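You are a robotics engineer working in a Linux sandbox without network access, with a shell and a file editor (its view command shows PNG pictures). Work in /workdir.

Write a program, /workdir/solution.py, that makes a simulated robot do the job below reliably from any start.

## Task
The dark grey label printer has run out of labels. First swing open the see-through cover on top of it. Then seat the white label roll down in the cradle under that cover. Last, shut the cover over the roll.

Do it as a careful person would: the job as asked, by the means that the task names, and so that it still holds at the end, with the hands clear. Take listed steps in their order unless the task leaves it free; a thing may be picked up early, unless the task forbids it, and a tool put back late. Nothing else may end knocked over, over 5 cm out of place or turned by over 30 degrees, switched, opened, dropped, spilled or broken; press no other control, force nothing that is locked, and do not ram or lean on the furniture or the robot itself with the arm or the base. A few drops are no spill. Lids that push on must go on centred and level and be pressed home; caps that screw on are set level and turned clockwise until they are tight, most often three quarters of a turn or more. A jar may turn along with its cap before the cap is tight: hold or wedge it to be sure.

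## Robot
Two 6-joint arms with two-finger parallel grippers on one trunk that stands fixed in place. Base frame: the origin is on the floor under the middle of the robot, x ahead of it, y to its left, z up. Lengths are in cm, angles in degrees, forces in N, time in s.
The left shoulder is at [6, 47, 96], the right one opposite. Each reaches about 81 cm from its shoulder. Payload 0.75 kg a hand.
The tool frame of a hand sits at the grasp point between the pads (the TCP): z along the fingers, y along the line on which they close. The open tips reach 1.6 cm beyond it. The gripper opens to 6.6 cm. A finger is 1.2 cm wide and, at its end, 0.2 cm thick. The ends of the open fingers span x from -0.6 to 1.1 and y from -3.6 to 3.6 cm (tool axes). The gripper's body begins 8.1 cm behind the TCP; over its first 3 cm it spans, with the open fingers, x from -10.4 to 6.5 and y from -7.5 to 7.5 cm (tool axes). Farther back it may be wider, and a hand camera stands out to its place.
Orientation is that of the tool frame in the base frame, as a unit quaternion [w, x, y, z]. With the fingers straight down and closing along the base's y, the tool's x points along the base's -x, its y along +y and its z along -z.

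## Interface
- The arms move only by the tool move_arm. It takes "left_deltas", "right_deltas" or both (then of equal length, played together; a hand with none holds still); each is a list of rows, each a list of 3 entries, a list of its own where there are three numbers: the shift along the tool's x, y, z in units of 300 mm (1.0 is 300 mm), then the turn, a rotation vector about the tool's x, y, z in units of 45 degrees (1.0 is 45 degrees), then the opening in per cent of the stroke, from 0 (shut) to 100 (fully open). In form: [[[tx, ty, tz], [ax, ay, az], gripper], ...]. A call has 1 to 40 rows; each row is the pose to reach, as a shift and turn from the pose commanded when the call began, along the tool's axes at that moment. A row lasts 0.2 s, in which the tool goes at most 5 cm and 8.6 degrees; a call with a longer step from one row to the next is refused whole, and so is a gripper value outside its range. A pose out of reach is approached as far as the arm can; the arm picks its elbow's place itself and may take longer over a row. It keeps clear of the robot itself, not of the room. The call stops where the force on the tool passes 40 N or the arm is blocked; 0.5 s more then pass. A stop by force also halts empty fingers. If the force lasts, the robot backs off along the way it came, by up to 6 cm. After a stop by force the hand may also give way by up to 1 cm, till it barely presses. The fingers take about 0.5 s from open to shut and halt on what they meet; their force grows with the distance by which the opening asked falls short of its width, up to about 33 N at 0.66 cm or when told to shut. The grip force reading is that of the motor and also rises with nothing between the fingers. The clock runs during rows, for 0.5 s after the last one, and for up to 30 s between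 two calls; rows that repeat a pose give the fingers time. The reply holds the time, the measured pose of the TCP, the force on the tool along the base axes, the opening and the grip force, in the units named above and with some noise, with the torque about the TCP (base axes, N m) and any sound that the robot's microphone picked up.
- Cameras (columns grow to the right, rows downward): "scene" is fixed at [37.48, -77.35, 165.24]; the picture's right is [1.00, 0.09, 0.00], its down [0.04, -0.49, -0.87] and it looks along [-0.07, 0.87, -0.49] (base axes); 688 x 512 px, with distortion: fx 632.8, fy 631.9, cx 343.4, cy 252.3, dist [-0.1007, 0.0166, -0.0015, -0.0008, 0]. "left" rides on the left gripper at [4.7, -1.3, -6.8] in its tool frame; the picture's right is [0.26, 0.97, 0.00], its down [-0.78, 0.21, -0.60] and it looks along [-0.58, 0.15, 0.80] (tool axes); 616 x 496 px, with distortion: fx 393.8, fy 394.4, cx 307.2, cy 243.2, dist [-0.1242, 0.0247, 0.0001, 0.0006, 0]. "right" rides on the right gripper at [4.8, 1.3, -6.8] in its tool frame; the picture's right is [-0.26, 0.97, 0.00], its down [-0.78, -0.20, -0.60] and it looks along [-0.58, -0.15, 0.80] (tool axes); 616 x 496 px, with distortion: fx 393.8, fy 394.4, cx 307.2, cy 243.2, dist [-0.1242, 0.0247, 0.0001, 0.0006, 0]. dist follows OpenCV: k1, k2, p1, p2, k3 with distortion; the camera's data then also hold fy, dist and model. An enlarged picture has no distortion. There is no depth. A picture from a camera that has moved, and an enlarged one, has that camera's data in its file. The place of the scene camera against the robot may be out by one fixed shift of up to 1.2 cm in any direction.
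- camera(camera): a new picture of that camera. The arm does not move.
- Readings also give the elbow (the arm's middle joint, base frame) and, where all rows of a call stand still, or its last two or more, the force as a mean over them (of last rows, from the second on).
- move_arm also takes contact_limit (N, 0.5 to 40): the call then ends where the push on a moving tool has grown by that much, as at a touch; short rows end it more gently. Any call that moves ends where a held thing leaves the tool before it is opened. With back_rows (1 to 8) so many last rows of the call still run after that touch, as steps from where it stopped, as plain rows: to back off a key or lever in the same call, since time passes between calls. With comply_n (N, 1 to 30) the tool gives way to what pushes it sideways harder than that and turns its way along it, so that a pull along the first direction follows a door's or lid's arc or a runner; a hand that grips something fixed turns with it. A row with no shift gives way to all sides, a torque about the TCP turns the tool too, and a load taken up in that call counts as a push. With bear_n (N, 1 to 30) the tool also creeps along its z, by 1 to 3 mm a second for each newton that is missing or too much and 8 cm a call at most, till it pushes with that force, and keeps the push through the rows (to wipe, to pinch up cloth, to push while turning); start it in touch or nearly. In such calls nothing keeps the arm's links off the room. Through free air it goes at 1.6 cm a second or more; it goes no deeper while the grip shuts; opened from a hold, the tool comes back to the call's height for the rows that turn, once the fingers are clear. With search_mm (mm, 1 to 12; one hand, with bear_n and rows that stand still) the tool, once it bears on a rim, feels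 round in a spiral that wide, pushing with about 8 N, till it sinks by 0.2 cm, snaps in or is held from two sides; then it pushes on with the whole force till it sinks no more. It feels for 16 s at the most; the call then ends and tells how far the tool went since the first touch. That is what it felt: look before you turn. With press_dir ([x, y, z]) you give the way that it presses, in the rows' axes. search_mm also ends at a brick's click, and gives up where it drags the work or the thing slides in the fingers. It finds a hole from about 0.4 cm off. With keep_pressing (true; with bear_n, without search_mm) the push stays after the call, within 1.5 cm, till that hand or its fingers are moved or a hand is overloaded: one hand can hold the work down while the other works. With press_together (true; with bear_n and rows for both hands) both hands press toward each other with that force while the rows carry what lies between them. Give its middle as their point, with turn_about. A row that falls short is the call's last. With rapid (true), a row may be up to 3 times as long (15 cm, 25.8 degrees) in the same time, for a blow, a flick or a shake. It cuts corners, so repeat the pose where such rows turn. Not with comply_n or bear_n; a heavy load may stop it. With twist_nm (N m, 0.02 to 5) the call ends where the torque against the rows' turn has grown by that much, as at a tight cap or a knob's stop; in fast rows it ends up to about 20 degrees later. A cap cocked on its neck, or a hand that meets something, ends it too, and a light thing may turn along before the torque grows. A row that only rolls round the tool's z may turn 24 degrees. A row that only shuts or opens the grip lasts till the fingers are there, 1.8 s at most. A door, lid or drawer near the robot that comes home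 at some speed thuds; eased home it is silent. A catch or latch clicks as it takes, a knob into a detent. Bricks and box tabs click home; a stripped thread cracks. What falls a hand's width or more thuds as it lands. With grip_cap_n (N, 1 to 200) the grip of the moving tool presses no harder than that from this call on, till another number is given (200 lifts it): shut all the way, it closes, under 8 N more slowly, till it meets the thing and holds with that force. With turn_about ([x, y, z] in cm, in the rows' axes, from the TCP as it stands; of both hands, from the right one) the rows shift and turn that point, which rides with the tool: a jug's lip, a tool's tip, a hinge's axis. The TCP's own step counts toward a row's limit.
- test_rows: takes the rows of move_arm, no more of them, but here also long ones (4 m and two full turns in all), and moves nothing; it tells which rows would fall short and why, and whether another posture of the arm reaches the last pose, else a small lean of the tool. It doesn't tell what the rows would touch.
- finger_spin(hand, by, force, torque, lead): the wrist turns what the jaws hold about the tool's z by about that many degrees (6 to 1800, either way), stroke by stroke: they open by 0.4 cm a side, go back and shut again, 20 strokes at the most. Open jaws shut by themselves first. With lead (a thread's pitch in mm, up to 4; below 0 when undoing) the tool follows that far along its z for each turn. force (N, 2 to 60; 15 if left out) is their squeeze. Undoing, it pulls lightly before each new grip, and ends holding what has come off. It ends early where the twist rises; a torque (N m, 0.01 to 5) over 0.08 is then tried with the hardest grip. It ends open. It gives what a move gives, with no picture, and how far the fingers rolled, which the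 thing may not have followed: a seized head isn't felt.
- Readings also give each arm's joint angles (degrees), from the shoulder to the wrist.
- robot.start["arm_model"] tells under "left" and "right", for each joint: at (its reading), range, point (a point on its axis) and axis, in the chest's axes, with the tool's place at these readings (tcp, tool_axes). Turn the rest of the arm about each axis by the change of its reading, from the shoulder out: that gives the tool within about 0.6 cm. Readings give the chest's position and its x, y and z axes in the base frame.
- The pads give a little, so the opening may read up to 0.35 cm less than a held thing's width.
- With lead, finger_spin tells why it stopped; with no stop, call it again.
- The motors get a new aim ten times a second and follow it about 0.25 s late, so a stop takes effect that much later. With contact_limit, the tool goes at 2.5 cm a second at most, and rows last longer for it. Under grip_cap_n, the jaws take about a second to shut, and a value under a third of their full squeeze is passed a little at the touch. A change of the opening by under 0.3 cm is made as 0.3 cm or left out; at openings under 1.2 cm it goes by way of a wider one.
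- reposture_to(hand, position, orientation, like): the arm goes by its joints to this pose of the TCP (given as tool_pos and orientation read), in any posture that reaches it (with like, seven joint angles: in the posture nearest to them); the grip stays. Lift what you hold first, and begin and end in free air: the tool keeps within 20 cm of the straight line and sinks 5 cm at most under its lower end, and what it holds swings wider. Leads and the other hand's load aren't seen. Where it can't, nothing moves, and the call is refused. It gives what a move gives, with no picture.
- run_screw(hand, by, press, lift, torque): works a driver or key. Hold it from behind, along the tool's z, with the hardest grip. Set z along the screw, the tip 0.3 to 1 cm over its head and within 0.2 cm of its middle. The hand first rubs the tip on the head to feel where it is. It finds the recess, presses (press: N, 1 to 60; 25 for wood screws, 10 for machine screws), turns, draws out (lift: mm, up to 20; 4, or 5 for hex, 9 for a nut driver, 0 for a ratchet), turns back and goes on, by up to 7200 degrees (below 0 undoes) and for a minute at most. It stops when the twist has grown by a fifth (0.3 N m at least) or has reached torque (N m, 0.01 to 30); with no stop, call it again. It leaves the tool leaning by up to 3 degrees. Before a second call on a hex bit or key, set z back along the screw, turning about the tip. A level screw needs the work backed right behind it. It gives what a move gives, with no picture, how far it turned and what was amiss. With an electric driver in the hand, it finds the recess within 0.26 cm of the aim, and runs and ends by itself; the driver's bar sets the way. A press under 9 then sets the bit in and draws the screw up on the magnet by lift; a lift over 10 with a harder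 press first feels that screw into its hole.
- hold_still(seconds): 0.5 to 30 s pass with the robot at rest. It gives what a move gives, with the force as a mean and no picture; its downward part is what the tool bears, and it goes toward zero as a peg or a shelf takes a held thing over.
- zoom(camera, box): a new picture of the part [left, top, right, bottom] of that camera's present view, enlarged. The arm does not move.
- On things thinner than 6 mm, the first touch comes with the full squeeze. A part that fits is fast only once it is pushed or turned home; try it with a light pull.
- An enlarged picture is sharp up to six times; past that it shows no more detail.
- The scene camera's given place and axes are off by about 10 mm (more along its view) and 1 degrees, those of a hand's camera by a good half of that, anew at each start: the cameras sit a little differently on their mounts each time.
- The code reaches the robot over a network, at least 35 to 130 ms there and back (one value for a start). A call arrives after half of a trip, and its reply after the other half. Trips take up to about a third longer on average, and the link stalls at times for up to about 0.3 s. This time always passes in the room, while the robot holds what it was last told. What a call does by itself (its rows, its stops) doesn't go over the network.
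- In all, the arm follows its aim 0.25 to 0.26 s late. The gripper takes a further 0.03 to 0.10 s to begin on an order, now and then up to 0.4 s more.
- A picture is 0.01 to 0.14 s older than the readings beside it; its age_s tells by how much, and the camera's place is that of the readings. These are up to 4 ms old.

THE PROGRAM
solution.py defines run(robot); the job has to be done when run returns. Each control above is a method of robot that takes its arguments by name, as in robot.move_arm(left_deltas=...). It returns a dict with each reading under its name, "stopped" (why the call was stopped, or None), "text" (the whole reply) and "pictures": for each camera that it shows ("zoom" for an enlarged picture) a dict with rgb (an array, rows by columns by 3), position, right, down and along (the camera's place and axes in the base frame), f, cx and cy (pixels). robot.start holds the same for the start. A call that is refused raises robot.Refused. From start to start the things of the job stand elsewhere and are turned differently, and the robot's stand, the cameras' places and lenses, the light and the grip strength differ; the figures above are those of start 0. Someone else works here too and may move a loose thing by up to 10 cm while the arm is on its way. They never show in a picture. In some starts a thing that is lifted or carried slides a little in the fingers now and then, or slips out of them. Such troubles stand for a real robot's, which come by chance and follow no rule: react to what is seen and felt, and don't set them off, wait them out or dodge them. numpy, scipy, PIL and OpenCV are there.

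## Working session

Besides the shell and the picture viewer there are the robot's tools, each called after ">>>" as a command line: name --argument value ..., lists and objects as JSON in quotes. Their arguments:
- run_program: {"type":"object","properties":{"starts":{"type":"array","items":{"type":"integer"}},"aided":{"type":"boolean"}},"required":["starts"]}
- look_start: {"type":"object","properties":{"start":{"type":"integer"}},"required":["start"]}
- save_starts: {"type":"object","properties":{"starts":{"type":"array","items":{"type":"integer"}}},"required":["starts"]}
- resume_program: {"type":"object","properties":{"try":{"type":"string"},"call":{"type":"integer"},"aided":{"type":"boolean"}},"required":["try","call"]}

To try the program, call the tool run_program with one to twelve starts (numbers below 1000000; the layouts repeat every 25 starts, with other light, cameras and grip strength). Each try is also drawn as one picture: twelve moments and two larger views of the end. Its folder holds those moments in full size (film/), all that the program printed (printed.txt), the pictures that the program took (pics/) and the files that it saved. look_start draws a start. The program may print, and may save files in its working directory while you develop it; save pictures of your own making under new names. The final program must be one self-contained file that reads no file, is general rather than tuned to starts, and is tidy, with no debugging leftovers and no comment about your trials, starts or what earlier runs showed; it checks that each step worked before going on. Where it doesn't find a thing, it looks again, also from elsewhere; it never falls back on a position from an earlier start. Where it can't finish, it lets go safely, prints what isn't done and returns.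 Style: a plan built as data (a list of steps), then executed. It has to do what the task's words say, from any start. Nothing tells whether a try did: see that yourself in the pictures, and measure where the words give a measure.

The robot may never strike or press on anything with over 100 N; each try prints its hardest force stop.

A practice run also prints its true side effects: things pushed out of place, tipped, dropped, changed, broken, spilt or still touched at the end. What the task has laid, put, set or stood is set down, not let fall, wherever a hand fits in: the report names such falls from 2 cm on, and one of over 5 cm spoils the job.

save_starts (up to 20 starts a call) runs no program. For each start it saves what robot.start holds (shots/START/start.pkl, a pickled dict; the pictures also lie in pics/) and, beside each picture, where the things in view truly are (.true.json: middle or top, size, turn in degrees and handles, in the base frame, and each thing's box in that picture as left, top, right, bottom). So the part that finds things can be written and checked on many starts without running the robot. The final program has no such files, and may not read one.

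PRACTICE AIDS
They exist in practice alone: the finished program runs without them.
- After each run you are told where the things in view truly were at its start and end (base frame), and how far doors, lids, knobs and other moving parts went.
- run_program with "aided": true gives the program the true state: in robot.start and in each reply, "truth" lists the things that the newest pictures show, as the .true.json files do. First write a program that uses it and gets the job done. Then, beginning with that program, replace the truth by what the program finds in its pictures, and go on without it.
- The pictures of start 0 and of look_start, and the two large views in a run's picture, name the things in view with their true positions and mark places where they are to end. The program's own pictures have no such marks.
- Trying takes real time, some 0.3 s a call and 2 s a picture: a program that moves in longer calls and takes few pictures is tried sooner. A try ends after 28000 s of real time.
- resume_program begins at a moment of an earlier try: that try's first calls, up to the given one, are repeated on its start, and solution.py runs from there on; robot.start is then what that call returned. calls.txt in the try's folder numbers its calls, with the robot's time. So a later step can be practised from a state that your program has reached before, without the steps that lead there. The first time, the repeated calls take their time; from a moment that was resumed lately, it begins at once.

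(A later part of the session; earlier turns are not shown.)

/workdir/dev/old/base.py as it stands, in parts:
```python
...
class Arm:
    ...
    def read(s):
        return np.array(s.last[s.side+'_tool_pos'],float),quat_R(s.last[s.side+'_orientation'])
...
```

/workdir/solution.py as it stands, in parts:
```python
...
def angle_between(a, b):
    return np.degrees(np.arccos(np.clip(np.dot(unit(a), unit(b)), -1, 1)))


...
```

```bash
cd /workdir/dev; cat job.py
```

```text
from arm import *
from see import *

# ---------------------------------------------------------------- where the hand goes

# Looks: the camera's place, what it looks at and the way of the tool's y, in the printer's frame.
SURVEY = [
    ((-7, 28, 20), (0, 11, 0), (1, 0.3, 0)),
    ((-15, 17, 21), (0, 10, 0), (0.4, 1, 0)),
    ((-22, 12, 22), (0, 10, 0), (0, -1, 0)),
    ((-22, 3, 17), (0, 10, 2), (0, -1, 0)),
    ((-21, 14, 13), (0, 10, 2), (0, -0.6, 1)),
    ((-22, 14, 16), (0, 10, 0), (0, 1, 0)),
]
AT_CRADLE = (-20, 11, 14), (0, 6, 2), (0, 1, 0)

# Looks over the whole work area, from the bench's level under the robot's middle.
OVERVIEWS = [
    ((28, 22, 36), (40, 20, 0), (0, 1, 0)),
    ((28, 45, 36), (38, 48, 0), (0, 1, 0)),
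    ((26, 12, 34), (38, -8, 0), (1, 0.6, 0)),
]

TILT = turn(-17 * X)  # the roll goes in on a slant from the front, which keeps the gripper off the open cover
ENTRY = 4.6  # how far up that slant the roll is just over the cheeks
ASKEW = [pose(SEAT + (0, 0, 1.8)) @ turn(pitch * Y) for pitch in (-38, 38)]  # the roll with one end on a cheek


def crank(angle, out=0.0):
    """The fingers, from the side, in the corner under the cover's top and front."""
    T = aim((-3.9, 7.65, 5.3), heading(-3), Z)
    T = swing(angle) @ turn(10 * X, T[:3, 3]) @ T
    return turn(-0.2 * angle * Z, T[:3, 3]) @ T @ pose((0, 0, -1.6 - out))


def pin(angle, out=0.0):
    """The shut fingers, from the side, against the outside of the cover's top."""
    tip = apply(swing(angle), (-3.7, 8.0, 7.9))
    return aim(tip, heading(-3 - 0.25 * angle, 5), Z) @ pose((-0.35, 0, -1.6 - out))


def thumb(height):
    """The shut fingers over the front of the cover's top."""
    return aim((0, 8.6, 7 + height), heading(-45, 45), Z) @ pose((-0.35, 0, -1.6))


def grasp(lean):
    """The tool in the roll's frame: the pads on its sides by its middle, the wrist toward its near end."""
    return aim((-0.2, 0, 0.5), heading(0, 90 - lean), Y)


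def with_top(roll, up):
    """The same roll, its frame turned about the axis so that z is as near to this direction as can be."""
    axis = roll[:3, 0]
    return aim(roll[:3, 3], up - axis * (up @ axis), np.cross(up, axis))


# ---------------------------------------------------------------- the job

class Job:
    """What is known of the things, and the steps that deal with them."""

    def __init__(self, robot):
        self.robot, self.hand = robot, Hand(robot, "left")
        self.scene_fix = np.eye(4)  # from the scene camera's given pose to its true one
        self.bench = BENCH_GUESS
        self.printer, self.angle = None, 0.0
        self.clear = True  # of whatever the hand met when a step failed
        self.surveyed = self.inspected = self.set_down = self.seated = self.pressed = False
        self.roll = None  # its pose where it rests
        self.grip = None  # its pose in the tool's frame while it is held
        self.free_spot = None  # where it lay on the bench

    # Getting about

    def printer_parts(self):
        return [] if self.printer is None else placed(printer_parts(self.angle), self.printer)

    def room(self, points, things):
        """The function that tells how far these points of the hand are from the bench and the things."""
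        def at(T):
            moved = apply(T, points)
            return min([moved[:, 2].min() - self.bench] + [part.distance(moved).min() for part in things])
        return at

    def travel(self, goal, opening=None):
        self.hand.opening = self.hand.opening if opening is None else opening
        points, things = hand_points(max(self.hand.width, self.hand.opening)), self.printer_parts()
        if self.grip is not None:
            points = np.vstack([points, apply(self.grip, PAPER.corners[::3])])
        elif self.roll is not None:
            things.append(PAPER.moved(self.roll))
        self.hand.travel(goal, self.room(points, things))

    def strain(self, poses):
        """How awkward the worst of these tool poses is, or inf if one is out of reach or has no room."""
        points = hand_points(STROKE)
        room, worst = self.room(points, self.printer_parts()), 0.0
        for T in poses:
            joints = self.hand.joints_for(T) if room(T) > 0.1 else None
            if joints is None or joints[2] < 25:
                return np.inf
            stretched = max(0, 45 - joints[2]) / 10
            past_printer = max(0, apply(T, points)[:, 0].max() - self.printer[0, 3] - 9) / 2
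            worst = max(worst, stretched + past_printer)
        return worst

    def easiest(self, options):
        """Of (cost, choice, tool poses) options, the choice with the least cost and strain."""
        least, best = np.inf, None
        for cost, choice, poses in sorted(options, key=lambda option: option[0]):
            if cost < least and (total := cost + self.strain(poses)) < least:
                least, best = total, choice
        if best is None:
            raise Trouble("the hand has no room or reach there")
        return best

    # Looking

    def scene_view(self):
        picture = self.robot.camera(camera="scene")["pictures"]["scene"]
        return View(picture, self.scene_fix @ camera_pose(picture))

    def wide_views(self):
        """The scene camera's view, then the hand's from one place after another."""
        yield self.scene_view()
        for look in OVERVIEWS:
            self.travel(pose(self.bench * Z) @ self.hand.looking(*look), STROKE)
            yield self.hand.view()
            yield self.scene_view()

    def find_printer(self):
        for view in self.wide_views():
            T = scan_for_printer(view, self.bench, self.angle)
            if T is not None:
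                self.printer = upright(T)
                return
        raise Trouble("the printer is nowhere to be seen")

    def survey(self):
        """Looks at the printer from several sides, which tells both its place and the arm's errors."""
        hand, parts = self.hand, printer_parts(self.angle)
        pictures, sightings = [], []
        for look in SURVEY:
            self.travel(self.printer @ hand.looking(*look), STROKE)
            pictures.append(hand.picture())
            view = hand.view(pictures[-1])
            T, share = fit(view, parts, self.printer, UNCALIBRATED)
            note("survey", share)
            if share > 0.6:
                self.printer = self.printer if sightings else upright(T, SEAT)
                sightings.append((hand.read_pose, hand.joints, self.printer @ inv(T) @ view.pose))
        hand.find_mount(pictures)
        if len(sightings) < 5 or hand.calibrate(sightings) > 0.45:
            self.printer = None
            raise Trouble("the looks at the printer don't agree")
        self.bench = self.printer[2, 3] - PRINTER_HEIGHT
        T, share = fit(self.scene_view(), parts, self.printer, ON_BENCH)
        note("scene fix", share)
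        if share > 0.5:
            self.scene_fix = self.printer @ inv(T) @ self.scene_fix
        self.surveyed = True

    def inspect(self):
        """Measures the printer's place, the cover's angle and whether the roll sits in the cradle."""
        self.travel(self.printer @ self.hand.looking(*AT_CRADLE), STROKE)
        view = self.hand.view()
        seat = self.printer @ pose(SEAT)
        around = [PAPER.moved(seat)] if self.seated else []
        T = search(view, printer_parts(self.angle), self.printer, UNCALIBRATED, around)[0]
        T = best_fit(view, BODY, [self.printer, T], UNCALIBRATED, 0.85, others=around)[0]
        angle, cover_share = cover_angle(view, T)
        T, share = refine([view], printer_parts(angle), T, UNCALIBRATED, around, reaches=(4, 3, 2))
        note("inspect", share, apply(inv(self.printer) @ T, SEAT) - SEAT, turn_of(inv(self.printer) @ T), "cover", angle, cover_share)
        if share < 0.55 or cover_share < 0.3:
            self.printer = None
            raise Trouble("the printer is not where it was")
        view.pose = upright(T, SEAT) @ inv(T) @ view.pose
        self.printer, self.angle, self.inspected = upright(T, SEAT), angle, True
        if angle > 60:
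            self.look_into_cradle(view)

    def look_into_cradle(self, view):
        view.others += self.printer_parts()
        T, merit = match_roll(view, [self.printer @ guess for guess in [pose(SEAT), *ASKEW]], ROLL_NEAR)
        lies = inv(self.printer) @ T
        note("cradle", merit, lies[:3, 3] - SEAT, lies[:3, 0])
        self.roll = T if merit > 0.9 else None
        square = np.linalg.norm(lies[:3, 3] - SEAT) < 0.6 and abs(lies[0, 0]) > 0.993
        self.seated = self.set_down and self.roll is not None and square

    def check_printer_stays(self):
        view, parts = self.scene_view(), printer_parts(self.angle)
        T, score = search(view, parts, self.printer, SHOVED)
        here = Outline(view, placed(parts, self.printer)).score(STILL)[0]
        note("stays", here, score, gap(T, self.printer)[0])
        if score > max(0.45, here + 0.15) and gap(T @ pose(SEAT), self.printer @ pose(SEAT))[0] > 0.8:
            self.printer = upright(T)
            raise Trouble("the printer has been moved")

    def find_roll(self):
        """Takes a close look at whatever seems to be the roll from afar."""
        for view in self.wide_views():
            view.others += self.printer_parts()
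            spots = [*white_spots(view, self.bench), *white_spots(view, self.printer[2, 3])]
            found = [match_roll(view, resting_poses(spot), ROLL_NEAR) for spot in spots]
            note("find", [(*T[:3, 3].round(1).tolist(), round(float(merit), 2)) for T, merit in found])
            for T, merit in sorted(found, key=lambda row: -row[1]):
                if merit > 1.1 and self.could_rest(T) and self.confirm_roll(T):
                    return
        raise Trouble("the roll is nowhere to be seen within reach")

    def confirm_roll(self, guess):
        self.roll = guess
        try:
            self.face_roll()
        except Trouble as trouble:
            note("  rejected", trouble)
            self.roll = None
        return self.roll is not None

    def could_rest(self, roll):
        """Whether the roll would be on the bench or on the printer, not in the air."""
        over_printer = BODY[0].distance(apply(inv(self.printer), roll[:3, 3]) * (1, 1, 0) - Z) < 3
        return over_printer or roll[2, 3] < self.bench + ROLL_HALF + 2

    def look_at_roll(self, spread):
        """Measures the resting roll's pose anew; gives how far it was off."""
        view = self.hand.view()
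        view.others += self.printer_parts()
        T, merit = match_roll(view, [self.roll], spread)
        note("roll", merit, apply(inv(self.roll), T[:3, 3]), turn_of(inv(self.roll) @ T))
        if merit < 0.9:
            raise Trouble("the roll is not where it was")
        before, self.roll = self.roll, with_top(T, self.roll[:3, 2])
        return gap(before, self.roll)

    def look_at_grip(self):
        """Measures how the roll sits in the fingers; gives how far its lower rim has shifted along its axis."""
        hand, before = self.hand, self.grip
        view = View(hand.picture(), hand.mount, finger_parts(hand.width))
        square = aim(before[:3, 3] * (1, 0, 1), before[:3, 2] * (1, 0, 1), Y)
        guesses = scattered(square, (0, 12, 0, 0.5, 0, 0.7), 50)
        T, share = best_fit(view, ROLL_END, guesses, IN_FINGERS, 0.85, reaches=(40, 20, 10, 5, 3))
        note("grip", hand.width, share, apply(inv(before), T[:3, 3]), turn_of(inv(before) @ T))
        if share < 0.5 or hand.width < 5.5:
            raise Trouble("the roll is not properly in the fingers")
        self.grip = with_top(T, np.cross(T[:3, 0], Y))
        return abs(apply(inv(before) @ self.grip, -ROLL_RADIUS * Z)[0])

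    # The cover

    def reach_under_cover(self):
        def at(out):
            return self.printer @ crank(self.angle, out)

        if gap(self.hand.pose, at(0))[0] > 1.5:
            self.travel(at(8), 0)
            self.check_printer_stays()
            self.hand.approach(at(3), (0.25, 0.25, 0.5))
            self.hand.approach(at(0), (0.2, 0.15, 0.25))

    def unlatch(self):
        """Spreads the fingers between the cradle's cheek and the cover, so that the printer itself stays down."""
        hand = self.hand
        self.reach_under_cover()
        hand.set_fingers(0.7, 1.0, 1.3, 1.65, 2.0, 2.3)
        if hand.width < 1.6:
            hand.follow([self.printer @ crank(12)], 0.4, free=False)
        note("pry", hand.width)
        if hand.width < 1.6:
            raise Trouble("the cover's catch holds")
        self.angle = 6.0
        hand.set_fingers(0)

    def swing_open(self):
        self.reach_under_cover()
        arc = [crank(angle) for angle in np.linspace(self.angle + 4, 96, 18)]
        self.hand.follow([self.printer @ T for T in arc + [crank(88), crank(88, 8)]], 0.7, free=False)
        self.angle = 90.0
        self.inspect()

    def swing_down(self):
        hand, behind = self.hand, self.angle + 9
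        self.travel(self.printer @ pin(behind, 7), 0)
        self.check_printer_stays()
        hand.approach(self.printer @ pin(behind, 3), (0.5, 0.5, 0.6))
        arc = [pin(angle) for angle in np.linspace(behind, 5, 19)]
        hand.follow([self.printer @ T for T in arc + [pose(3 * Z) @ pin(5, 4)]], 0.7, free=False)
        self.angle = 7.0
        self.inspect()

    def press_home(self):
        """Presses a little harder each time till the catch clicks."""
        hand = self.hand
        self.travel(self.printer @ thumb(7), 0)
        self.check_printer_stays()
        hand.approach(self.printer @ thumb(3), (0.4, 0.4, 0.4), way=-Z)
        hand.follow([self.printer @ thumb(0)], 0.5, free=False)
        for _ in range(14):
            if hand.reply.get("heard") == "click" or np.linalg.norm(hand.reading("contact_force")) > 37:
                break
            hand.send([pose(-0.4 * Z) @ hand.command, pose(-0.8 * Z) @ hand.command])
            note("press", (inv(self.printer) @ hand.pose)[:3, 3] - thumb(0)[:3, 3], hand.reading("contact_force"))
        hand.send(between(hand.command, [pose(5 * Z) @ hand.read_pose], 1.5, 7))
        self.angle, self.pressed = 0.0, True
        self.inspect()

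    # The roll

    def choose_grasp(self):
        """Turns the roll's frame toward the easiest grasp; gives that grasp's lean."""
        hand, middle = self.hand, self.roll[:3, 3]
        outward = unit((middle - hand.chain.points[1]) * (1, 1, 0))
        lying = with_top(self.roll, Z if abs(self.roll[2, 0]) < 0.9 else -outward)
        options = []
        for end, spin, lean in itertools.product((0, 180), (0, -17, 17, -35, 35), (35, 25, 15, 45, 55, 0)):
            roll = lying @ turn(end * Z) @ turn(spin * X)
            T = roll @ grasp(lean)
            cost = abs(spin) / 15 + abs(lean - 35) / 10 - roll[:3, 0] @ outward
            options.append((cost, (roll, lean), [T, T @ pose(-5.5 * Z), hand.facing(T, middle, 18)]))
        self.roll, lean = self.easiest(options)
        return lean

    def face_roll(self):
        """Looks at the roll from the side that it is best grasped from; gives that grasp."""
        hold = grasp(self.choose_grasp())
        look = self.hand.facing(self.roll @ hold, self.roll[:3, 3], 18)
        distance, angle = gap(self.hand.pose, look)
        if distance > 4 or angle > 15:
            self.travel(look, STROKE)
            self.look_at_roll(ROLL_ABOUT)
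        return hold

    def pick_up(self):
        hand, hold = self.hand, self.face_roll()
        self.set_down = False
        if self.free_spot is None:
            self.free_spot = self.roll[:2, 3]
        for _ in range(3):
            hand.approach(self.roll @ hold @ pose(-5.5 * Z), (0.5, 0.4, 0.6))
            distance, angle = self.look_at_roll(ROLL_NEAR)
            if distance < 0.5 and angle < 5:
                break
        else:
            raise Trouble("the roll doesn't lie still")
        hand.approach(self.roll @ hold @ pose(-2.8 * Z), (0.25, 0.12, 0.4))
        hand.follow([self.roll @ hold], 0.6)
        note("at grasp", apply(inv(self.roll @ hold), hand.pose[:3, 3]))
        self.grip = inv(hand.pose) @ self.roll
        self.look_at_grip()
        hand.set_fingers(0)
        self.look_at_grip()
        self.roll = None
        hand.retreat(apply(TILT, 5 * Z))

    def over_seat(self, height):
        """The tool's pose that has the held roll this far up the slant from its seat."""
        return self.printer @ pose(SEAT) @ TILT @ pose(height * Z) @ inv(self.grip)

    def held_roll(self):
        """The held roll's pose in the printer's frame."""
        return inv(self.printer) @ self.hand.pose @ self.grip

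    def check_seatable(self):
        if self.strain([self.over_seat(0), self.over_seat(ENTRY)]) == np.inf:
            raise Trouble("the roll sits too askew in the fingers")

    def enter_cradle(self):
        """Lines the roll up over the cheeks and dips it in; tells whether both its ends have passed them."""
        hand = self.hand
        for _ in range(5):
            self.check_seatable()
            hand.follow([self.over_seat(ENTRY + 1.5), self.over_seat(ENTRY)], 0.8)
            self.look_at_grip()
            rims = apply(self.held_roll(), box((-ROLL_HALF, ROLL_HALF), (0,), (-ROLL_RADIUS,)))
            note("  entry", rims.mean(0), turn_of(self.held_roll())[1:])
            if abs(rims[:, 0].mean()) < 0.1 and np.ptp(rims[:, 2]) < 0.3:
                break
        hand.follow([self.over_seat(ENTRY - 2)], 0.5, free=False)
        self.look_at_grip()
        rims = apply(self.held_roll(), box((-ROLL_HALF, ROLL_HALF), (0,), (-ROLL_RADIUS,)))
        note("  dipped", rims.ravel())
        return rims[:, 2].max() < CHEEK_TOP - 0.25

    def seat_roll(self):
        hand = self.hand
        self.look_at_grip()
        self.check_seatable()
        self.travel(pose(self.printer[:3, :3] @ (-4, 3, 0)) @ self.over_seat(8))
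        self.check_printer_stays()
        self.look_at_grip()
        for _ in range(3):
            if self.enter_cradle():
                hand.follow([self.over_seat(-0.15)], 0.5, free=False)
                note("  down", self.held_roll()[:3, 3] - SEAT)
                self.set_down = True
                self.release((self.printer @ TILT)[:3, 2])
                return self.inspect()
            hand.retreat(2.5 * Z)
            self.look_at_grip()
        raise Trouble("the roll doesn't go in between the cheeks")

    def release(self, up):
        hand = self.hand
        self.roll, self.grip = hand.pose @ self.grip, None
        hand.set_fingers(6.3, STROKE)
        hand.retreat(6 * up)

    def lay_down(self):
        """Lays the held roll on the bench where there was room for it."""
        place = (*self.free_spot, self.bench + ROLL_RADIUS)
        options = []
        for yaw in range(-180, 180, 30):
            T = pose(place) @ turn(yaw * Z) @ inv(self.grip)
            options.append((abs(yaw) / 60, T, [T, pose(6 * Z) @ T]))
        T = self.easiest(options)
        self.travel(pose(6 * Z) @ T)
        self.hand.approach(pose(2 * Z) @ T, (0.5, 0.5, 0.5), way=-Z)
        self.hand.follow([pose(-0.1 * Z) @ T], 0.5, free=False)
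        self.release(Z)

    def back_off(self):
        """Gets out of touch with things, keeping hold of the roll only if it is in the air."""
        hand, self.clear = self.hand, True
        if self.grip is not None and self.roll is None and hand.width > 2:
            return hand.retreat(apply(TILT, 5 * Z))
        at_cover = self.grip is None and hand.opening < 3
        self.grip = None
        self.roll = self.roll if self.seated else None
        hand.set_fingers(0 if at_cover else STROKE)
        hand.retreat(-6 * hand.pose[:3, 2])


# ---------------------------------------------------------------- the plan

Step = collections.namedtuple("Step", "what act done tries")

LET_GO = [
    Step("back off", Job.back_off, lambda job: job.clear, 30),
    Step("lay the roll down", Job.lay_down, lambda job: job.grip is None or job.inspected, 8),
]
PLAN = LET_GO + [
    Step("find the printer", Job.find_printer, lambda job: job.printer is not None, 4),
    Step("calibrate the arm on the printer", Job.survey, lambda job: job.surveyed, 3),
    Step("look at the cover and the cradle", Job.inspect, lambda job: job.inspected, 20),
    Step("free the cover from its catch", Job.unlatch, lambda job: job.angle > 4 or job.seated, 4),
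    Step("swing the cover open", Job.swing_open, lambda job: job.angle > 85 or job.seated, 4),
    Step("find the roll", Job.find_roll, lambda job: job.roll is not None or job.grip is not None, 6),
    Step("pick up the roll", Job.pick_up, lambda job: job.grip is not None or job.seated, 8),
    Step("seat the roll in the cradle", Job.seat_roll, lambda job: job.seated, 6),
    Step("swing the cover down", Job.swing_down, lambda job: job.seated and job.angle < 12, 4),
    Step("press the cover shut", Job.press_home, lambda job: job.pressed and job.angle < 1.3, 4),
]


def execute(plan, job):
    """Always does the first step whose result is not seen yet; gives the steps left when one has no more tries."""
    tried = collections.Counter()
    while (left := [step for step in plan if not step.done(job)]) and tried[left[0]] < left[0].tries:
        tried[left[0]] += 1
        try:
            left[0].act(job)
        except (Trouble, job.robot.Refused) as trouble:
            print(f"Could not {left[0].what}: {trouble}")
            job.clear = job.inspected = False
    return left


def run(robot):
    job = Job(robot)
    left = execute(PLAN, job)
    if left:
        job.inspected = False
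        execute(LET_GO, job)
        print("Not done: " + "; ".join(step.what for step in left) + ".")
    else:
        print("The roll is seated and the cover is shut over it.")
```

```bash
cd /workdir/dev; cat > mkfinal.py <<'EOF'
import re
doc = '''"""Loads a label roll into a printer: opens the cover, seats the roll in the cradle and shuts the cover.

The things are found by laying the outlines of their shapes on the cameras' pictures. The left hand does
all the work, after calibrating itself on the printer. Lengths are in cm and angles in degrees.
"""
'''
parts = []
for name in "geo vis models see arm job".split():
    text = open(f"/workdir/dev/{name}.py").read()
    text = "".join(l for l in text.splitlines(True)
                   if not re.match(r"from (geo|vis|models|arm|dbg|job|see) import", l) and not re.match(r"\s*note\(", l))
    parts.append(text.strip("\n") + "\n")
text = doc + "\n\n".join(parts)
text = text.replace("except Trouble as trouble:\n            self.roll = None", "except Trouble:\n            self.roll = None")
text = re.sub(r"def angle_between.*?\n\n\n", "", text, flags=re.S, count=1)
open("/workdir/solution.py", "w").write(text)
EOF
python3 mkfinal.py; python3 -m py_compile ../solution.py; grep -n "note\|angle_between\|fault\|dbg\|open(" ../solution.py; awk 'length>120{print FILENAME": "FNR": "length}' ../solution.py; python3 -m pyflakes ../solution.py 2>&1 | head; wc ../solution.py
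python3 - <<'EOF'
import ast,re,collections
src=open('/workdir/solution.py').read()
t=ast.parse(src)
names=set()
for n in ast.walk(t):
    if isinstance(n,(ast.FunctionDef,ast.ClassDef)): names.add(n.name)
    if isinstance(n,ast.Name) and isinstance(n.ctx,ast.Store): names.add(n.id)
    if isinstance(n,ast.Attribute) and isinstance(n.ctx,ast.Store): names.add(n.attr)
for n in sorted(names):
    if len(re.findall(r'\b'+n+r'\b',src))<2: print('unused',n)
# unused locals per function
for f in ast.walk(t):
    if isinstance(f,ast.FunctionDef):
        st={n.id for n in ast.walk(f) if isinstance(n,ast.Name) and isinstance(n.ctx,ast.Store)}|{a.arg for a in f.args.args}
        ld={n.id for n in ast.walk(f) if isinstance(n,ast.Name) and isinstance(n.ctx,ast.Load)}
        if st-ld-{'_','self'}: print(f.name, st-ld-{'_','self'})
EOF
```

```text
315:    random = np.random.default_rng(0)
372:    steps = np.random.default_rng(0).normal(size=(count, 6)) * spread
1022:    def swing_open(self):
python3.13: No module named pyflakes
 1219  6948 55975 ../solution.py
unused run
```

```bash
cd /workdir; head -25 solution.py; grep -n -B3 -A3 "^# -----" solution.py | head -90; cp solution.py dev/final_v1.py
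```

```text
"""Loads a label roll into a printer: opens the cover, seats the roll in the cradle and shuts the cover.

The things are found by laying the outlines of their shapes on the cameras' pictures. The left hand does
all the work, after calibrating itself on the printer. Lengths are in cm and angles in degrees.
"""
import collections
import copy
import functools
import itertools

import cv2
import numpy as np
from scipy.optimize import least_squares
from scipy.spatial import ConvexHull
from scipy.spatial.transform import Rotation

X, Y, Z = np.eye(3)


# ---------------------------------------------------------------- geometry

def unit(v):
    v = np.asarray(v, float)
    return v / np.linalg.norm(v, axis=-1, keepdims=True)

17-X, Y, Z = np.eye(3)
18-
19-
20:# ---------------------------------------------------------------- geometry
21-
22-def unit(v):
23-    v = np.asarray(v, float)
--
95-    return pose(apply(T, about)) @ turn(bearing(T[:3, 0]) * Z) @ pose(np.negative(about))
96-
97-
98:# ---------------------------------------------------------------- shapes
99-
100-WOOD, DARK, WHITE, GREEN, GLASS, CORE, ROBOT = KINDS = range(7)
101-
--
171-    return (corners.min(0) + corners.max(0)) / 2
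172-
173-
174:# ---------------------------------------------------------------- pictures
175-
176-# For a surface in front of another: the mix of red, green and blue that is higher in front.
177-CONTRAST = {
--
380-    return found, share if score > 0.2 else 0.0
381-
382-
383:# ---------------------------------------------------------------- the things' shapes
384-
385-# The printer's frame: the origin in the middle of the top's back edge, y to its front, z up.
386-CHEEK_TOP = 3.9
--
452-    ])
453-
454-
455:# ---------------------------------------------------------------- finding things
456-
457-WORK_AREA = (22, 64), (-30, 74)  # the part of the bench that the arm can work on
458-BENCH_GUESS = 90.0
--
531-    return lying + [pose(place + (ROLL_HALF - ROLL_RADIUS) * Z) @ turn(90 * Y)]
532-
533-
534:# ---------------------------------------------------------------- the arm
535-
536-class Trouble(Exception):
537-    """A step could not be done as planned."""
--
757-        self.mount = inv(T) @ self.drawn_mount
758-
759-
760:# ---------------------------------------------------------------- where the hand goes
761-
762-# Looks: the camera's place, what it looks at and the way of the tool's y, in the printer's frame.
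763-SURVEY = [
--
811-    return aim(roll[:3, 3], up - axis * (up @ axis), np.cross(up, axis))
812-
813-
814:# ---------------------------------------------------------------- the job
815-
816-class Job:
817-    """What is known of the things, and the steps that deal with them."""
--
1173-        hand.retreat(-6 * hand.pose[:3, 2])
1174-
1175-
1176:# ---------------------------------------------------------------- the plan
1177-
1178-Step = collections.namedtuple("Step", "what act done tries")
1179-
```

>>> run_program --starts '[20,21,22,23,24,202,235,263,290,318]'

```text
start 20: the program ran to its end; ended at 190 s after 73 calls; force stops 0; side effects: none; picture: runs/026_start20/film.png
truly, at the start (base frame, cm): label printer roll cover middle [43.0, 6.1, 104.2], turned to -0.0 degrees (shut 0.0, open 90.0); label roll middle [36.9, 47.2, 93.1], turned -33.0 degrees; label printer roll cradle top [43.0, 4.8, 98.5], turned -180.0 degrees; label printer print button middle [38.5, 13.5, 98.8], slid to -0.0 (shut 0.0, open 0.4); label printer product dial middle [47.2, 13.0, 99.6], turned to 0.0 degrees (shut 0.0, open 120.0); label printer middle [43.0, 11.7, 96.2], turned -180.0 degrees; folded newspaper middle [69.7, -34.5, 114.9], turned -90.0 degrees; folded newspaper middle [69.8, -35.0, 112.7], turned 88.0 degrees; folded newspaper middle [69.8, -34.9, 110.5], turned -92.0 degrees; rumpled newspaper middle [70.0, -34.5, 116.9], turned -87.0 degrees; rumpled newspaper middle [69.0, -56.5, 104.6], turned -90.0 degrees; folded newspaper middle [70.1, -34.9, 106.2], turned -88.0 degrees; folded newspaper middle [70.4, -34.1, 108.4], turned 90.0 degrees; folded newspaper middle [69.5, -56.6, 101.8], turned -90.0 degrees; folded newspaper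 middle [70.3, -34.3, 104.0], turned -92.0 degrees; folded newspaper middle [69.6, -57.1, 99.6], turned -88.0 degrees
truly, at the end (base frame, cm): label printer roll cover middle [43.0, 6.2, 104.2], turned to -0.0 degrees (shut 0.0, open 90.0); label roll middle [43.2, 4.9, 101.6], turned 0.0 degrees; label printer roll cradle top [43.0, 4.8, 98.5], turned 180.0 degrees; label printer print button middle [38.5, 13.5, 98.9], slid to -0.0 (shut 0.0, open 0.4); label printer middle [43.0, 11.8, 96.2], turned 180.0 degrees; label printer product dial middle [47.2, 13.0, 99.6], turned to 0.0 degrees (shut 0.0, open 120.0); label printer cord middle [48.3, -2.1, 92.0]; wax marker middle [56.2, -12.3, 91.3], turned -158.0 degrees; label printer plug middle [64.9, -3.0, 92.1], turned -90.0 degrees; folded newspaper middle [69.7, -34.5, 114.9], turned -90.0 degrees; folded newspaper middle [69.8, -35.0, 112.7], turned 88.0 degrees; folded newspaper middle [69.8, -34.9, 110.5], turned -92.0 degrees; rumpled newspaper middle [70.0, -34.5, 116.9], turned -87.0 degrees; rumpled newspaper middle [69.0, -56.5, 104.6], turned -90.0 degrees; folded newspaper middle [70.1, -34.9, 106.2], turned -88.0 degrees; folded newspaper middle [70.4, -34.1, 108.4], turned 90.0 degrees
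truly, parts that move: label printer roll cover turns from 0 (shut) to 90 (open) degrees: -0 at the start, -0 to 87.7 on the way, -0 at the end; label printer print button slides from 0 (shut) to 4 (open) mm: -0 at the start, -0 to -0 on the way, -0 at the end; label printer product dial turns from 0 (shut) to 120 (open) degrees: 0 at the start, 0 to 0 on the way, 0 at the end; briquette press ram slides from -2 (shut) to 50 (open) mm: 0 at the start, 0 to 0 on the way, 0 at the end; wipes tub lid turns from 0 (shut) to 120 (open) degrees: -0 at the start, -0 to -0 on the way, -0 at the end
The roll is seated and the cover is shut over it.

start 21: the program ran to its end; ended at 198 s after 76 calls; force stops 0; side effects: none; picture: runs/026_start21/film.png
truly, at the start (base frame, cm): label printer roll cover middle [43.0, 6.1, 104.2], turned to -0.0 degrees (shut 0.0, open 90.0); label roll middle [39.0, 44.3, 93.1], turned -61.0 degrees; label printer roll cradle top [43.0, 4.8, 98.5], turned -180.0 degrees; label printer print button middle [38.5, 13.5, 98.8], slid to -0.0 (shut 0.0, open 0.4); label printer product dial middle [47.2, 13.0, 99.6], turned to 0.0 degrees (shut 0.0, open 120.0); label printer middle [43.0, 11.7, 96.2], turned -180.0 degrees; folded newspaper middle [69.7, -34.5, 114.9], turned -90.0 degrees; folded newspaper middle [69.8, -35.0, 112.7], turned 88.0 degrees; label printer cord middle [48.3, -2.1, 92.0]; rumpled newspaper middle [69.0, -56.5, 104.6], turned -90.0 degrees; folded newspaper middle [69.8, -34.9, 110.5], turned -92.0 degrees; rumpled newspaper middle [70.0, -34.5, 116.9], turned -87.0 degrees; folded newspaper middle [69.5, -56.6, 101.8], turned -90.0 degrees; folded newspaper middle [70.1, -34.9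, 106.2], turned -88.0 degrees; folded newspaper middle [70.4, -34.1, 108.4], turned 90.0 degrees; folded newspaper middle [69.6, -57.1, 99.6], turned -88.0 degrees
truly, at the end (base frame, cm): label printer roll cover middle [43.1, 6.1, 104.2], turned to -0.0 degrees (shut 0.0, open 90.0); label roll middle [43.3, 4.9, 101.6], turned 0.0 degrees; label printer roll cradle top [43.1, 4.8, 98.5], turned -180.0 degrees; label printer print button middle [38.5, 13.5, 98.9], slid to -0.0 (shut 0.0, open 0.4); label printer product dial middle [47.2, 13.0, 99.6], turned to 0.0 degrees (shut 0.0, open 120.0); label printer middle [43.0, 11.7, 96.2], turned -180.0 degrees; label printer cord middle [48.4, -2.1, 92.0]; wax marker middle [56.2, -12.3, 91.3], turned -158.0 degrees; folded newspaper middle [69.7, -34.5, 114.9], turned -90.0 degrees; folded newspaper middle [69.8, -35.0, 112.7], turned 88.0 degrees; rumpled newspaper middle [69.0, -56.5, 104.6], turned -90.0 degrees; folded newspaper middle [69.8, -34.9, 110.5], turned -92.0 degrees; rumpled newspaper middle [70.0, -34.5, 116.9], turned -87.0 degrees; folded newspaper middle [69.5, -56.6, 101.8], turned -90.0 degrees; folded newspaper middle [70.1, -34.9, 106.2], turned -88.0 degrees; folded newspaper middle [70.4, -34.1, 108.4], turned 90.0 degrees
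truly, parts that move: label printer roll cover turns from 0 (shut) to 90 (open) degrees: -0 at the start, -0 to 87.4 on the way, -0 at the end; label printer print button slides from 0 (shut) to 4 (open) mm: -0 at the start, -0 to -0 on the way, -0 at the end; label printer product dial turns from 0 (shut) to 120 (open) degrees: 0 at the start, 0 to 0 on the way, 0 at the end; briquette press ram slides from -2 (shut) to 50 (open) mm: 0 at the start, 0 to 0 on the way, 0 at the end; wipes tub lid turns from 0 (shut) to 120 (open) degrees: -0 at the start, -0 to -0 on the way, -0 at the end
The roll is seated and the cover is shut over it.

start 22: the program ran to its end; ended at 202 s after 77 calls; force stops 0; side effects: none; picture: runs/026_start22/film.png
truly, at the start (base frame, cm): label printer roll cover middle [43.0, 1.1, 104.2], turned to -0.0 degrees (shut 0.0, open 90.0); label roll middle [45.9, 43.9, 93.1], turned 118.0 degrees; label printer print button middle [38.5, 8.5, 98.8], slid to -0.0 (shut 0.0, open 0.4); label printer middle [43.0, 6.7, 96.2], turned -180.0 degrees; folded newspaper middle [69.7, -39.5, 114.9], turned -90.0 degrees; folded newspaper middle [69.8, -40.0, 112.7], turned 88.0 degrees; folded newspaper middle [69.8, -39.9, 110.5], turned -92.0 degrees; rumpled newspaper middle [70.0, -39.5, 116.9], turned -87.0 degrees; folded newspaper middle [70.4, -39.1, 108.4], turned 90.0 degrees; folded newspaper middle [70.1, -39.9, 106.2], turned -88.0 degrees; folded newspaper middle [70.3, -39.3, 104.0], turned -92.0 degrees; rumpled newspaper middle [69.0, -61.5, 104.6], turned -90.0 degrees; folded newspaper middle [70.4, -39.1, 101.8], turned 90.0 degrees; briquette press ram middle [68.0, 35.5, 109.2], slid to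 0.0 (shut -0.2, open 5.0); folded newspaper middle [70.3, -39.8, 99.6], turned 92.0 degrees; folded newspaper middle [69.5, -61.6, 101.8], turned -90.0 degrees
truly, at the end (base frame, cm): label printer roll cover middle [43.0, 1.1, 104.2], turned to -0.0 degrees (shut 0.0, open 90.0); label roll middle [43.2, -0.3, 101.6], turned 180.0 degrees; label printer print button middle [38.5, 8.5, 98.9], slid to -0.0 (shut 0.0, open 0.4); label printer product dial middle [47.2, 8.0, 99.6], turned to 0.0 degrees (shut 0.0, open 120.0); label printer middle [43.0, 6.7, 96.2], turned -180.0 degrees; label printer cord middle [48.3, -7.1, 92.0]; wax marker middle [56.2, -17.3, 91.3], turned -158.0 degrees; label printer plug middle [64.9, -8.0, 92.1], turned -90.0 degrees; folded newspaper middle [69.7, -39.5, 114.9], turned -90.0 degrees; folded newspaper middle [69.8, -40.0, 112.7], turned 88.0 degrees; folded newspaper middle [69.8, -39.9, 110.5], turned -92.0 degrees; rumpled newspaper middle [70.0, -39.5, 116.9], turned -87.0 degrees; folded newspaper middle [70.4, -39.1, 108.4], turned 90.0 degrees; folded newspaper middle [70.1, -39.9, 106.2], turned -88.0 degrees; folded newspaper middle [70.3, -39.3, 104.0], turned -92.0 degrees; rumpled newspaper middle [69.0, -61.5, 104.6], turned -90.0 degrees
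truly, parts that move: label printer roll cover turns from 0 (shut) to 90 (open) degrees: -0 at the start, -0 to 87.6 on the way, -0 at the end; label printer print button slides from 0 (shut) to 4 (open) mm: -0 at the start, -0 to -0 on the way, -0 at the end; briquette press ram slides from -2 (shut) to 50 (open) mm: 0 at the start, 0 to 0 on the way, 0 at the end; label printer product dial turns from 0 (shut) to 120 (open) degrees: 0 at the start, 0 to 0 on the way, 0 at the end; wipes tub lid turns from 0 (shut) to 120 (open) degrees: -0 at the start, -0 to -0 on the way, -0 at the end; briquette press lever turns from 0 (shut) to 38 (open) degrees: -0 at the start, -0 to -0 on the way, -0 at the end
The roll is seated and the cover is shut over it.

start 23: the program ran to its end; ended at 186 s after 72 calls; force stops 0; side effects: none; picture: runs/026_start23/film.png
truly, at the start (base frame, cm): label printer roll cover middle [48.0, 6.1, 104.2], turned to -0.0 degrees (shut 0.0, open 90.0); label roll middle [37.3, 44.6, 93.1], turned -4.0 degrees; label printer print button middle [43.5, 13.5, 98.8], slid to -0.0 (shut 0.0, open 0.4); label printer product dial middle [52.2, 13.0, 99.6], turned to 0.0 degrees (shut 0.0, open 120.0); label printer middle [48.0, 11.7, 96.2], turned -180.0 degrees; label printer cord middle [53.3, -2.1, 92.0]
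truly, at the end (base frame, cm): label printer roll cover middle [48.0, 6.2, 104.2], turned to -0.0 degrees (shut 0.0, open 90.0); label roll middle [48.1, 4.8, 101.6], turned 0.0 degrees; label printer print button middle [43.5, 13.5, 98.9], slid to -0.0 (shut 0.0, open 0.4); label printer middle [48.0, 11.8, 96.2], turned 180.0 degrees; label printer product dial middle [52.2, 13.0, 99.6], turned to 0.0 degrees (shut 0.0, open 120.0); label printer cord middle [53.3, -2.1, 92.0]; wax marker middle [61.2, -12.3, 91.3], turned -158.0 degrees; label printer plug middle [69.9, -3.0, 92.1], turned -90.0 degrees
truly, parts that move: label printer roll cover turns from 0 (shut) to 90 (open) degrees: -0 at the start, -0 to 87.5 on the way, -0 at the end; label printer print button slides from 0 (shut) to 4 (open) mm: -0 at the start, -0 to -0 on the way, -0 at the end; label printer product dial turns from 0 (shut) to 120 (open) degrees: 0 at the start, 0 to 0 on the way, 0 at the end; briquette press ram slides from -2 (shut) to 50 (open) mm: 0 at the start, 0 to 0 on the way, 0 at the end; wipes tub lid turns from 0 (shut) to 120 (open) degrees: -0 at the start, -0 to -0 on the way, -0 at the end
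The roll is seated and the cover is shut over it.

start 24: the program ran to its end; ended at 180 s after 73 calls; force stops 0; side effects: none; picture: runs/026_start24/film.png
truly, at the start (base frame, cm): label printer roll cover middle [48.0, 6.1, 104.2], turned to -0.0 degrees (shut 0.0, open 90.0); label roll middle [42.3, 32.5, 93.1], turned 2.0 degrees; label printer print button middle [43.5, 13.5, 98.8], slid to -0.0 (shut 0.0, open 0.4); label printer product dial middle [52.2, 13.0, 99.6], turned to 0.0 degrees (shut 0.0, open 120.0); label printer middle [48.0, 11.7, 96.2], turned -180.0 degrees; label printer cord middle [53.3, -2.1, 92.0]
truly, at the end (base frame, cm): label printer roll cover middle [48.0, 6.2, 104.2], turned to -0.0 degrees (shut 0.0, open 90.0); label roll middle [48.0, 4.8, 101.6], turned 0.0 degrees; label printer print button middle [43.5, 13.6, 98.9], slid to -0.0 (shut 0.0, open 0.4); label printer product dial middle [52.2, 13.0, 99.6], turned to 0.0 degrees (shut 0.0, open 120.0); label printer middle [48.0, 11.8, 96.2], turned 180.0 degrees; label printer cord middle [53.3, -2.0, 91.9]; wax marker middle [61.2, -12.3, 91.3], turned -158.0 degrees; label printer plug middle [69.8, -3.0, 92.1], turned -90.0 degrees
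truly, parts that move: label printer roll cover turns from 0 (shut) to 90 (open) degrees: -0 at the start, -0 to 88.3 on the way, -0 at the end; label printer print button slides from 0 (shut) to 4 (open) mm: -0 at the start, -0 to -0 on the way, -0 at the end; label printer product dial turns from 0 (shut) to 120 (open) degrees: 0 at the start, 0 to 0 on the way, 0 at the end; briquette press ram slides from -2 (shut) to 50 (open) mm: 0 at the start, 0 to 0 on the way, 0 at the end; wipes tub lid turns from 0 (shut) to 120 (open) degrees: -0 at the start, -0 to -0 on the way, -0 at the end
The roll is seated and the cover is shut over it.

start 202: the program ran to its end; ended at 201 s after 76 calls; force stops 0; side effects: none; picture: runs/026_start202/film.png
truly, at the start (base frame, cm): label printer roll cover middle [48.0, 1.1, 104.2], turned to -0.0 degrees (shut 0.0, open 90.0); label roll middle [35.9, 37.1, 93.1], turned 127.0 degrees; label printer print button middle [43.5, 8.5, 98.8], slid to -0.0 (shut 0.0, open 0.4); label printer product dial middle [52.2, 8.0, 99.6], turned to 0.0 degrees (shut 0.0, open 120.0); label printer middle [48.0, 6.7, 96.2], turned -180.0 degrees
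truly, at the end (base frame, cm): label printer roll cover middle [48.0, 1.2, 104.2], turned to -0.0 degrees (shut 0.0, open 90.0); label roll middle [48.3, -0.1, 101.6], turned 180.0 degrees; label printer print button middle [43.5, 8.5, 98.9], slid to -0.0 (shut 0.0, open 0.4); label printer product dial middle [52.2, 8.0, 99.6], turned to 0.0 degrees (shut 0.0, open 120.0); label printer middle [48.0, 6.8, 96.2], turned 180.0 degrees; label printer cord middle [53.3, -7.1, 92.0]; wax marker middle [61.2, -17.3, 91.3], turned -158.0 degrees; label printer plug middle [69.9, -8.0, 92.1], turned -90.0 degrees
truly, parts that move: label printer roll cover turns from 0 (shut) to 90 (open) degrees: -0 at the start, -0 to 87.6 on the way, -0 at the end; label printer print button slides from 0 (shut) to 4 (open) mm: -0 at the start, -0 to -0 on the way, -0 at the end; label printer product dial turns from 0 (shut) to 120 (open) degrees: 0 at the start, 0 to 0 on the way, 0 at the end; briquette press ram slides from -2 (shut) to 50 (open) mm: 0 at the start, 0 to 0 on the way, 0 at the end; wipes tub lid turns from 0 (shut) to 120 (open) degrees: -0 at the start, -0 to -0 on the way, -0 at the end
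The roll is seated and the cover is shut over it.

start 235: the program ran to its end; ended at 202 s after 76 calls; force stops 0; side effects: none; picture: runs/026_start235/film.png
truly, at the start (base frame, cm): label printer roll cover middle [43.0, 6.1, 104.2], turned to -0.0 degrees (shut 0.0, open 90.0); label roll middle [43.3, 41.8, 93.1], turned 113.0 degrees; label printer print button middle [38.5, 13.5, 98.8], slid to -0.0 (shut 0.0, open 0.4); label printer product dial middle [47.2, 13.0, 99.6], turned to 0.0 degrees (shut 0.0, open 120.0); label printer middle [43.0, 11.7, 96.2], turned -180.0 degrees; folded newspaper middle [69.7, -34.5, 114.9], turned -90.0 degrees; folded newspaper middle [69.8, -35.0, 112.7], turned 88.0 degrees; rumpled newspaper middle [69.0, -56.5, 104.6], turned -90.0 degrees; folded newspaper middle [69.8, -34.9, 110.5], turned -92.0 degrees; rumpled newspaper middle [70.0, -34.5, 116.9], turned -87.0 degrees; folded newspaper middle [69.5, -56.6, 101.8], turned -90.0 degrees; folded newspaper middle [70.1, -34.9, 106.2], turned -88.0 degrees; folded newspaper middle [70.4, -34.1, 108.4], turned 90.0 degrees; folded newspaper middle [69.6, -57.1, 99.6], turned -88.0 degrees; folded newspaper middle [70.3, -34.3, 104.0], turned -92.0 degrees; folded newspaper middle [68.8, -57.1, 97.4], turned -88.0 degrees
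truly, at the end (base frame, cm): label printer roll cover middle [43.0, 6.2, 104.2], turned to -0.0 degrees (shut 0.0, open 90.0); label roll middle [43.1, 4.9, 101.6], turned 180.0 degrees; label printer print button middle [38.5, 13.6, 98.9], slid to -0.0 (shut 0.0, open 0.4); label printer middle [43.0, 11.8, 96.2], turned 180.0 degrees; label printer product dial middle [47.2, 13.0, 99.6], turned to 0.0 degrees (shut 0.0, open 120.0); label printer cord middle [48.3, -2.1, 91.9]; wax marker middle [56.2, -12.3, 91.3], turned -158.0 degrees; label printer plug middle [64.8, -3.0, 92.1], turned -90.0 degrees; folded newspaper middle [69.7, -34.5, 114.9], turned -90.0 degrees; folded newspaper middle [69.8, -35.0, 112.7], turned 88.0 degrees; rumpled newspaper middle [69.0, -56.5, 104.6], turned -90.0 degrees; folded newspaper middle [69.8, -34.9, 110.5], turned -92.0 degrees; rumpled newspaper middle [70.0, -34.5, 116.9], turned -87.0 degrees; folded newspaper middle [69.5, -56.6, 101.8], turned -90.0 degrees; folded newspaper middle [70.1, -34.9, 106.2], turned -88.0 degrees; folded newspaper middle [70.4, -34.1, 108.4], turned 90.0 degrees
truly, parts that move: label printer roll cover turns from 0 (shut) to 90 (open) degrees: -0 at the start, -0 to 86.9 on the way, -0 at the end; label printer print button slides from 0 (shut) to 4 (open) mm: -0 at the start, -0 to -0 on the way, -0 at the end; label printer product dial turns from 0 (shut) to 120 (open) degrees: 0 at the start, 0 to 0 on the way, 0 at the end; briquette press ram slides from -2 (shut) to 50 (open) mm: 0 at the start, 0 to 0 on the way, 0 at the end; wipes tub lid turns from 0 (shut) to 120 (open) degrees: -0 at the start, -0 to -0 on the way, -0 at the end
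The roll is seated and the cover is shut over it.

start 263: the program ran to its end; ended at 190 s after 74 calls; force stops 0; side effects: none; picture: runs/026_start263/film.png
truly, at the start (base frame, cm): label printer roll cover middle [43.0, 6.1, 104.2], turned to -0.0 degrees (shut 0.0, open 90.0); label roll middle [42.3, 45.8, 93.1], turned 160.0 degrees; label printer print button middle [38.5, 13.5, 98.8], slid to -0.0 (shut 0.0, open 0.4); label printer product dial middle [47.2, 13.0, 99.6], turned to 0.0 degrees (shut 0.0, open 120.0); label printer middle [43.0, 11.7, 96.2], turned -180.0 degrees; folded newspaper middle [69.7, -34.5, 114.9], turned -90.0 degrees; folded newspaper middle [69.8, -35.0, 112.7], turned 88.0 degrees; rumpled newspaper middle [69.0, -56.5, 104.6], turned -90.0 degrees; folded newspaper middle [69.8, -34.9, 110.5], turned -92.0 degrees; rumpled newspaper middle [70.0, -34.5, 116.9], turned -87.0 degrees; folded newspaper middle [69.5, -56.6, 101.8], turned -90.0 degrees; folded newspaper middle [70.1, -34.9, 106.2], turned -88.0 degrees; folded newspaper middle [70.4, -34.1, 108.4], turned 90.0 degrees; folded newspaper middle [69.6, -57.1, 99.6], turned -88.0 degrees; folded newspaper middle [70.3, -34.3, 104.0], turned -92.0 degrees; folded newspaper middle [68.8, -57.1, 97.4], turned -88.0 degrees
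truly, at the end (base frame, cm): label printer roll cover middle [43.0, 6.2, 104.2], turned to -0.0 degrees (shut 0.0, open 90.0); label roll middle [43.0, 4.8, 101.6], turned 180.0 degrees; label printer print button middle [38.5, 13.5, 98.9], slid to -0.0 (shut 0.0, open 0.4); label printer middle [43.0, 11.8, 96.2], turned 180.0 degrees; label printer product dial middle [47.2, 13.0, 99.6], turned to 0.0 degrees (shut 0.0, open 120.0); label printer cord middle [48.3, -2.1, 91.9]; wax marker middle [56.2, -12.3, 91.3], turned -158.0 degrees; label printer plug middle [64.9, -3.0, 92.1], turned -90.0 degrees; folded newspaper middle [69.7, -34.5, 114.9], turned -90.0 degrees; folded newspaper middle [69.8, -35.0, 112.7], turned 88.0 degrees; rumpled newspaper middle [69.0, -56.5, 104.6], turned -90.0 degrees; folded newspaper middle [69.8, -34.9, 110.5], turned -92.0 degrees; rumpled newspaper middle [70.0, -34.5, 116.9], turned -87.0 degrees; folded newspaper middle [69.5, -56.6, 101.8], turned -90.0 degrees; folded newspaper middle [70.1, -34.9, 106.2], turned -88.0 degrees; folded newspaper middle [70.4, -34.1, 108.4], turned 90.0 degrees
truly, parts that move: label printer roll cover turns from 0 (shut) to 90 (open) degrees: -0 at the start, -0 to 87.6 on the way, -0 at the end; label printer print button slides from 0 (shut) to 4 (open) mm: -0 at the start, -0 to -0 on the way, -0 at the end; label printer product dial turns from 0 (shut) to 120 (open) degrees: 0 at the start, 0 to 0 on the way, 0 at the end; briquette press ram slides from -2 (shut) to 50 (open) mm: 0 at the start, 0 to 0 on the way, 0 at the end; wipes tub lid turns from 0 (shut) to 120 (open) degrees: -0 at the start, -0 to -0 on the way, -0 at the end
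The roll is seated and the cover is shut over it.

start 290: the program ran to its end; ended at 187 s after 78 calls; force stops 0; side effects: none; picture: runs/026_start290/film.png
truly, at the start (base frame, cm): label printer roll cover middle [48.0, 6.1, 104.2], turned to -0.0 degrees (shut 0.0, open 90.0); label roll middle [39.8, 32.7, 93.1], turned -12.0 degrees; label printer roll cradle top [48.0, 4.8, 98.5], turned -180.0 degrees; label printer print button middle [43.5, 13.5, 98.8], slid to -0.0 (shut 0.0, open 0.4); label printer product dial middle [52.2, 13.0, 99.6], turned to 0.0 degrees (shut 0.0, open 120.0); label printer middle [48.0, 11.7, 96.2], turned -180.0 degrees
truly, at the end (base frame, cm): label printer roll cover middle [48.0, 6.1, 104.2], turned to -0.0 degrees (shut 0.0, open 90.0); label roll middle [48.1, 4.9, 101.6], turned 0.0 degrees; label printer roll cradle top [48.0, 4.8, 98.5], turned -180.0 degrees; label printer print button middle [43.5, 13.5, 98.9], slid to -0.0 (shut 0.0, open 0.4); label printer product dial middle [52.2, 13.0, 99.6], turned to 0.0 degrees (shut 0.0, open 120.0); label printer middle [48.0, 11.7, 96.2], turned -180.0 degrees; label printer cord middle [53.3, -2.1, 92.0]; wax marker middle [61.2, -12.3, 91.3], turned -158.0 degrees; label printer plug middle [69.9, -3.0, 92.1], turned -90.0 degrees
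truly, parts that move: label printer roll cover turns from 0 (shut) to 90 (open) degrees: -0 at the start, -0 to 87.4 on the way, -0 at the end; label printer print button slides from 0 (shut) to 4 (open) mm: -0 at the start, -0 to -0 on the way, -0 at the end; label printer product dial turns from 0 (shut) to 120 (open) degrees: 0 at the start, 0 to 0 on the way, 0 at the end; briquette press ram slides from -2 (shut) to 50 (open) mm: 0 at the start, 0 to 0 on the way, 0 at the end; wipes tub lid turns from 0 (shut) to 120 (open) degrees: -0 at the start, -0 to -0 on the way, -0 at the end
The roll is seated and the cover is shut over it.

start 318: the program ran to its end; ended at 171 s after 71 calls; force stops 0; side effects: none; picture: runs/026_start318/film.png
truly, at the start (base frame, cm): label printer roll cover middle [43.0, 11.1, 104.2], turned to -0.0 degrees (shut 0.0, open 90.0); label roll middle [32.2, 44.9, 93.1], turned 31.0 degrees; label printer print button middle [38.5, 18.5, 98.8], slid to -0.0 (shut 0.0, open 0.4); label printer product dial middle [47.2, 18.0, 99.6], turned to 0.0 degrees (shut 0.0, open 120.0); label printer middle [43.0, 16.7, 96.2], turned -180.0 degrees; label printer cord middle [48.3, 2.9, 92.0]; rumpled newspaper middle [69.0, -51.5, 104.6], turned -90.0 degrees; folded newspaper middle [69.5, -51.6, 101.8], turned -90.0 degrees; folded newspaper middle [69.6, -52.1, 99.6], turned -88.0 degrees; folded newspaper middle [68.8, -52.1, 97.4], turned -88.0 degrees; folded newspaper middle [69.8, -30.0, 112.7], turned 88.0 degrees; folded newspaper middle [69.7, -29.5, 114.9], turned -90.0 degrees; folded newspaper middle [69.8, -29.9, 110.5], turned -92.0 degrees; folded newspaper middle [70.1, -29.9, 106.2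], turned -88.0 degrees; folded newspaper middle [70.4, -29.1, 108.4], turned 90.0 degrees; folded newspaper middle [69.5, -51.6, 95.2], turned 92.0 degrees
truly, at the end (base frame, cm): label printer roll cover middle [43.0, 11.2, 104.2], turned to -0.0 degrees (shut 0.0, open 90.0); label roll middle [43.0, 9.7, 101.6], turned 0.0 degrees; label printer print button middle [38.5, 18.5, 98.9], slid to -0.0 (shut 0.0, open 0.4); label printer middle [43.0, 16.8, 96.2], turned 180.0 degrees; label printer product dial middle [47.2, 18.0, 99.6], turned to 0.0 degrees (shut 0.0, open 120.0); label printer cord middle [48.3, 2.9, 92.0]; wax marker middle [56.2, -7.3, 91.3], turned -158.0 degrees; label printer plug middle [64.9, 2.0, 92.1], turned -90.0 degrees; rumpled newspaper middle [69.0, -51.5, 104.6], turned -90.0 degrees; folded newspaper middle [69.5, -51.6, 101.8], turned -90.0 degrees; folded newspaper middle [69.6, -52.1, 99.6], turned -88.0 degrees; folded newspaper middle [68.8, -52.1, 97.4], turned -88.0 degrees; folded newspaper middle [69.8, -30.0, 112.7], turned 88.0 degrees; folded newspaper middle [69.7, -29.5, 114.9], turned -90.0 degrees; folded newspaper middle [69.8, -29.9, 110.5], turned -92.0 degrees; rumpled newspaper middle [70.0, -29.5, 116.9], turned -87.0 degrees
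truly, parts that move: label printer roll cover turns from 0 (shut) to 90 (open) degrees: -0 at the start, -0 to 87.3 on the way, -0 at the end; label printer print button slides from 0 (shut) to 4 (open) mm: -0 at the start, -0 to -0 on the way, -0 at the end; label printer product dial turns from 0 (shut) to 120 (open) degrees: 0 at the start, 0 to 0 on the way, 0 at the end; briquette press ram slides from -2 (shut) to 50 (open) mm: 0 at the start, 0 to 0 on the way, 0 at the end; wipes tub lid turns from 0 (shut) to 120 (open) degrees: -0 at the start, -0 to -0 on the way, -0 at the end
The roll is seated and the cover is shut over it.
```

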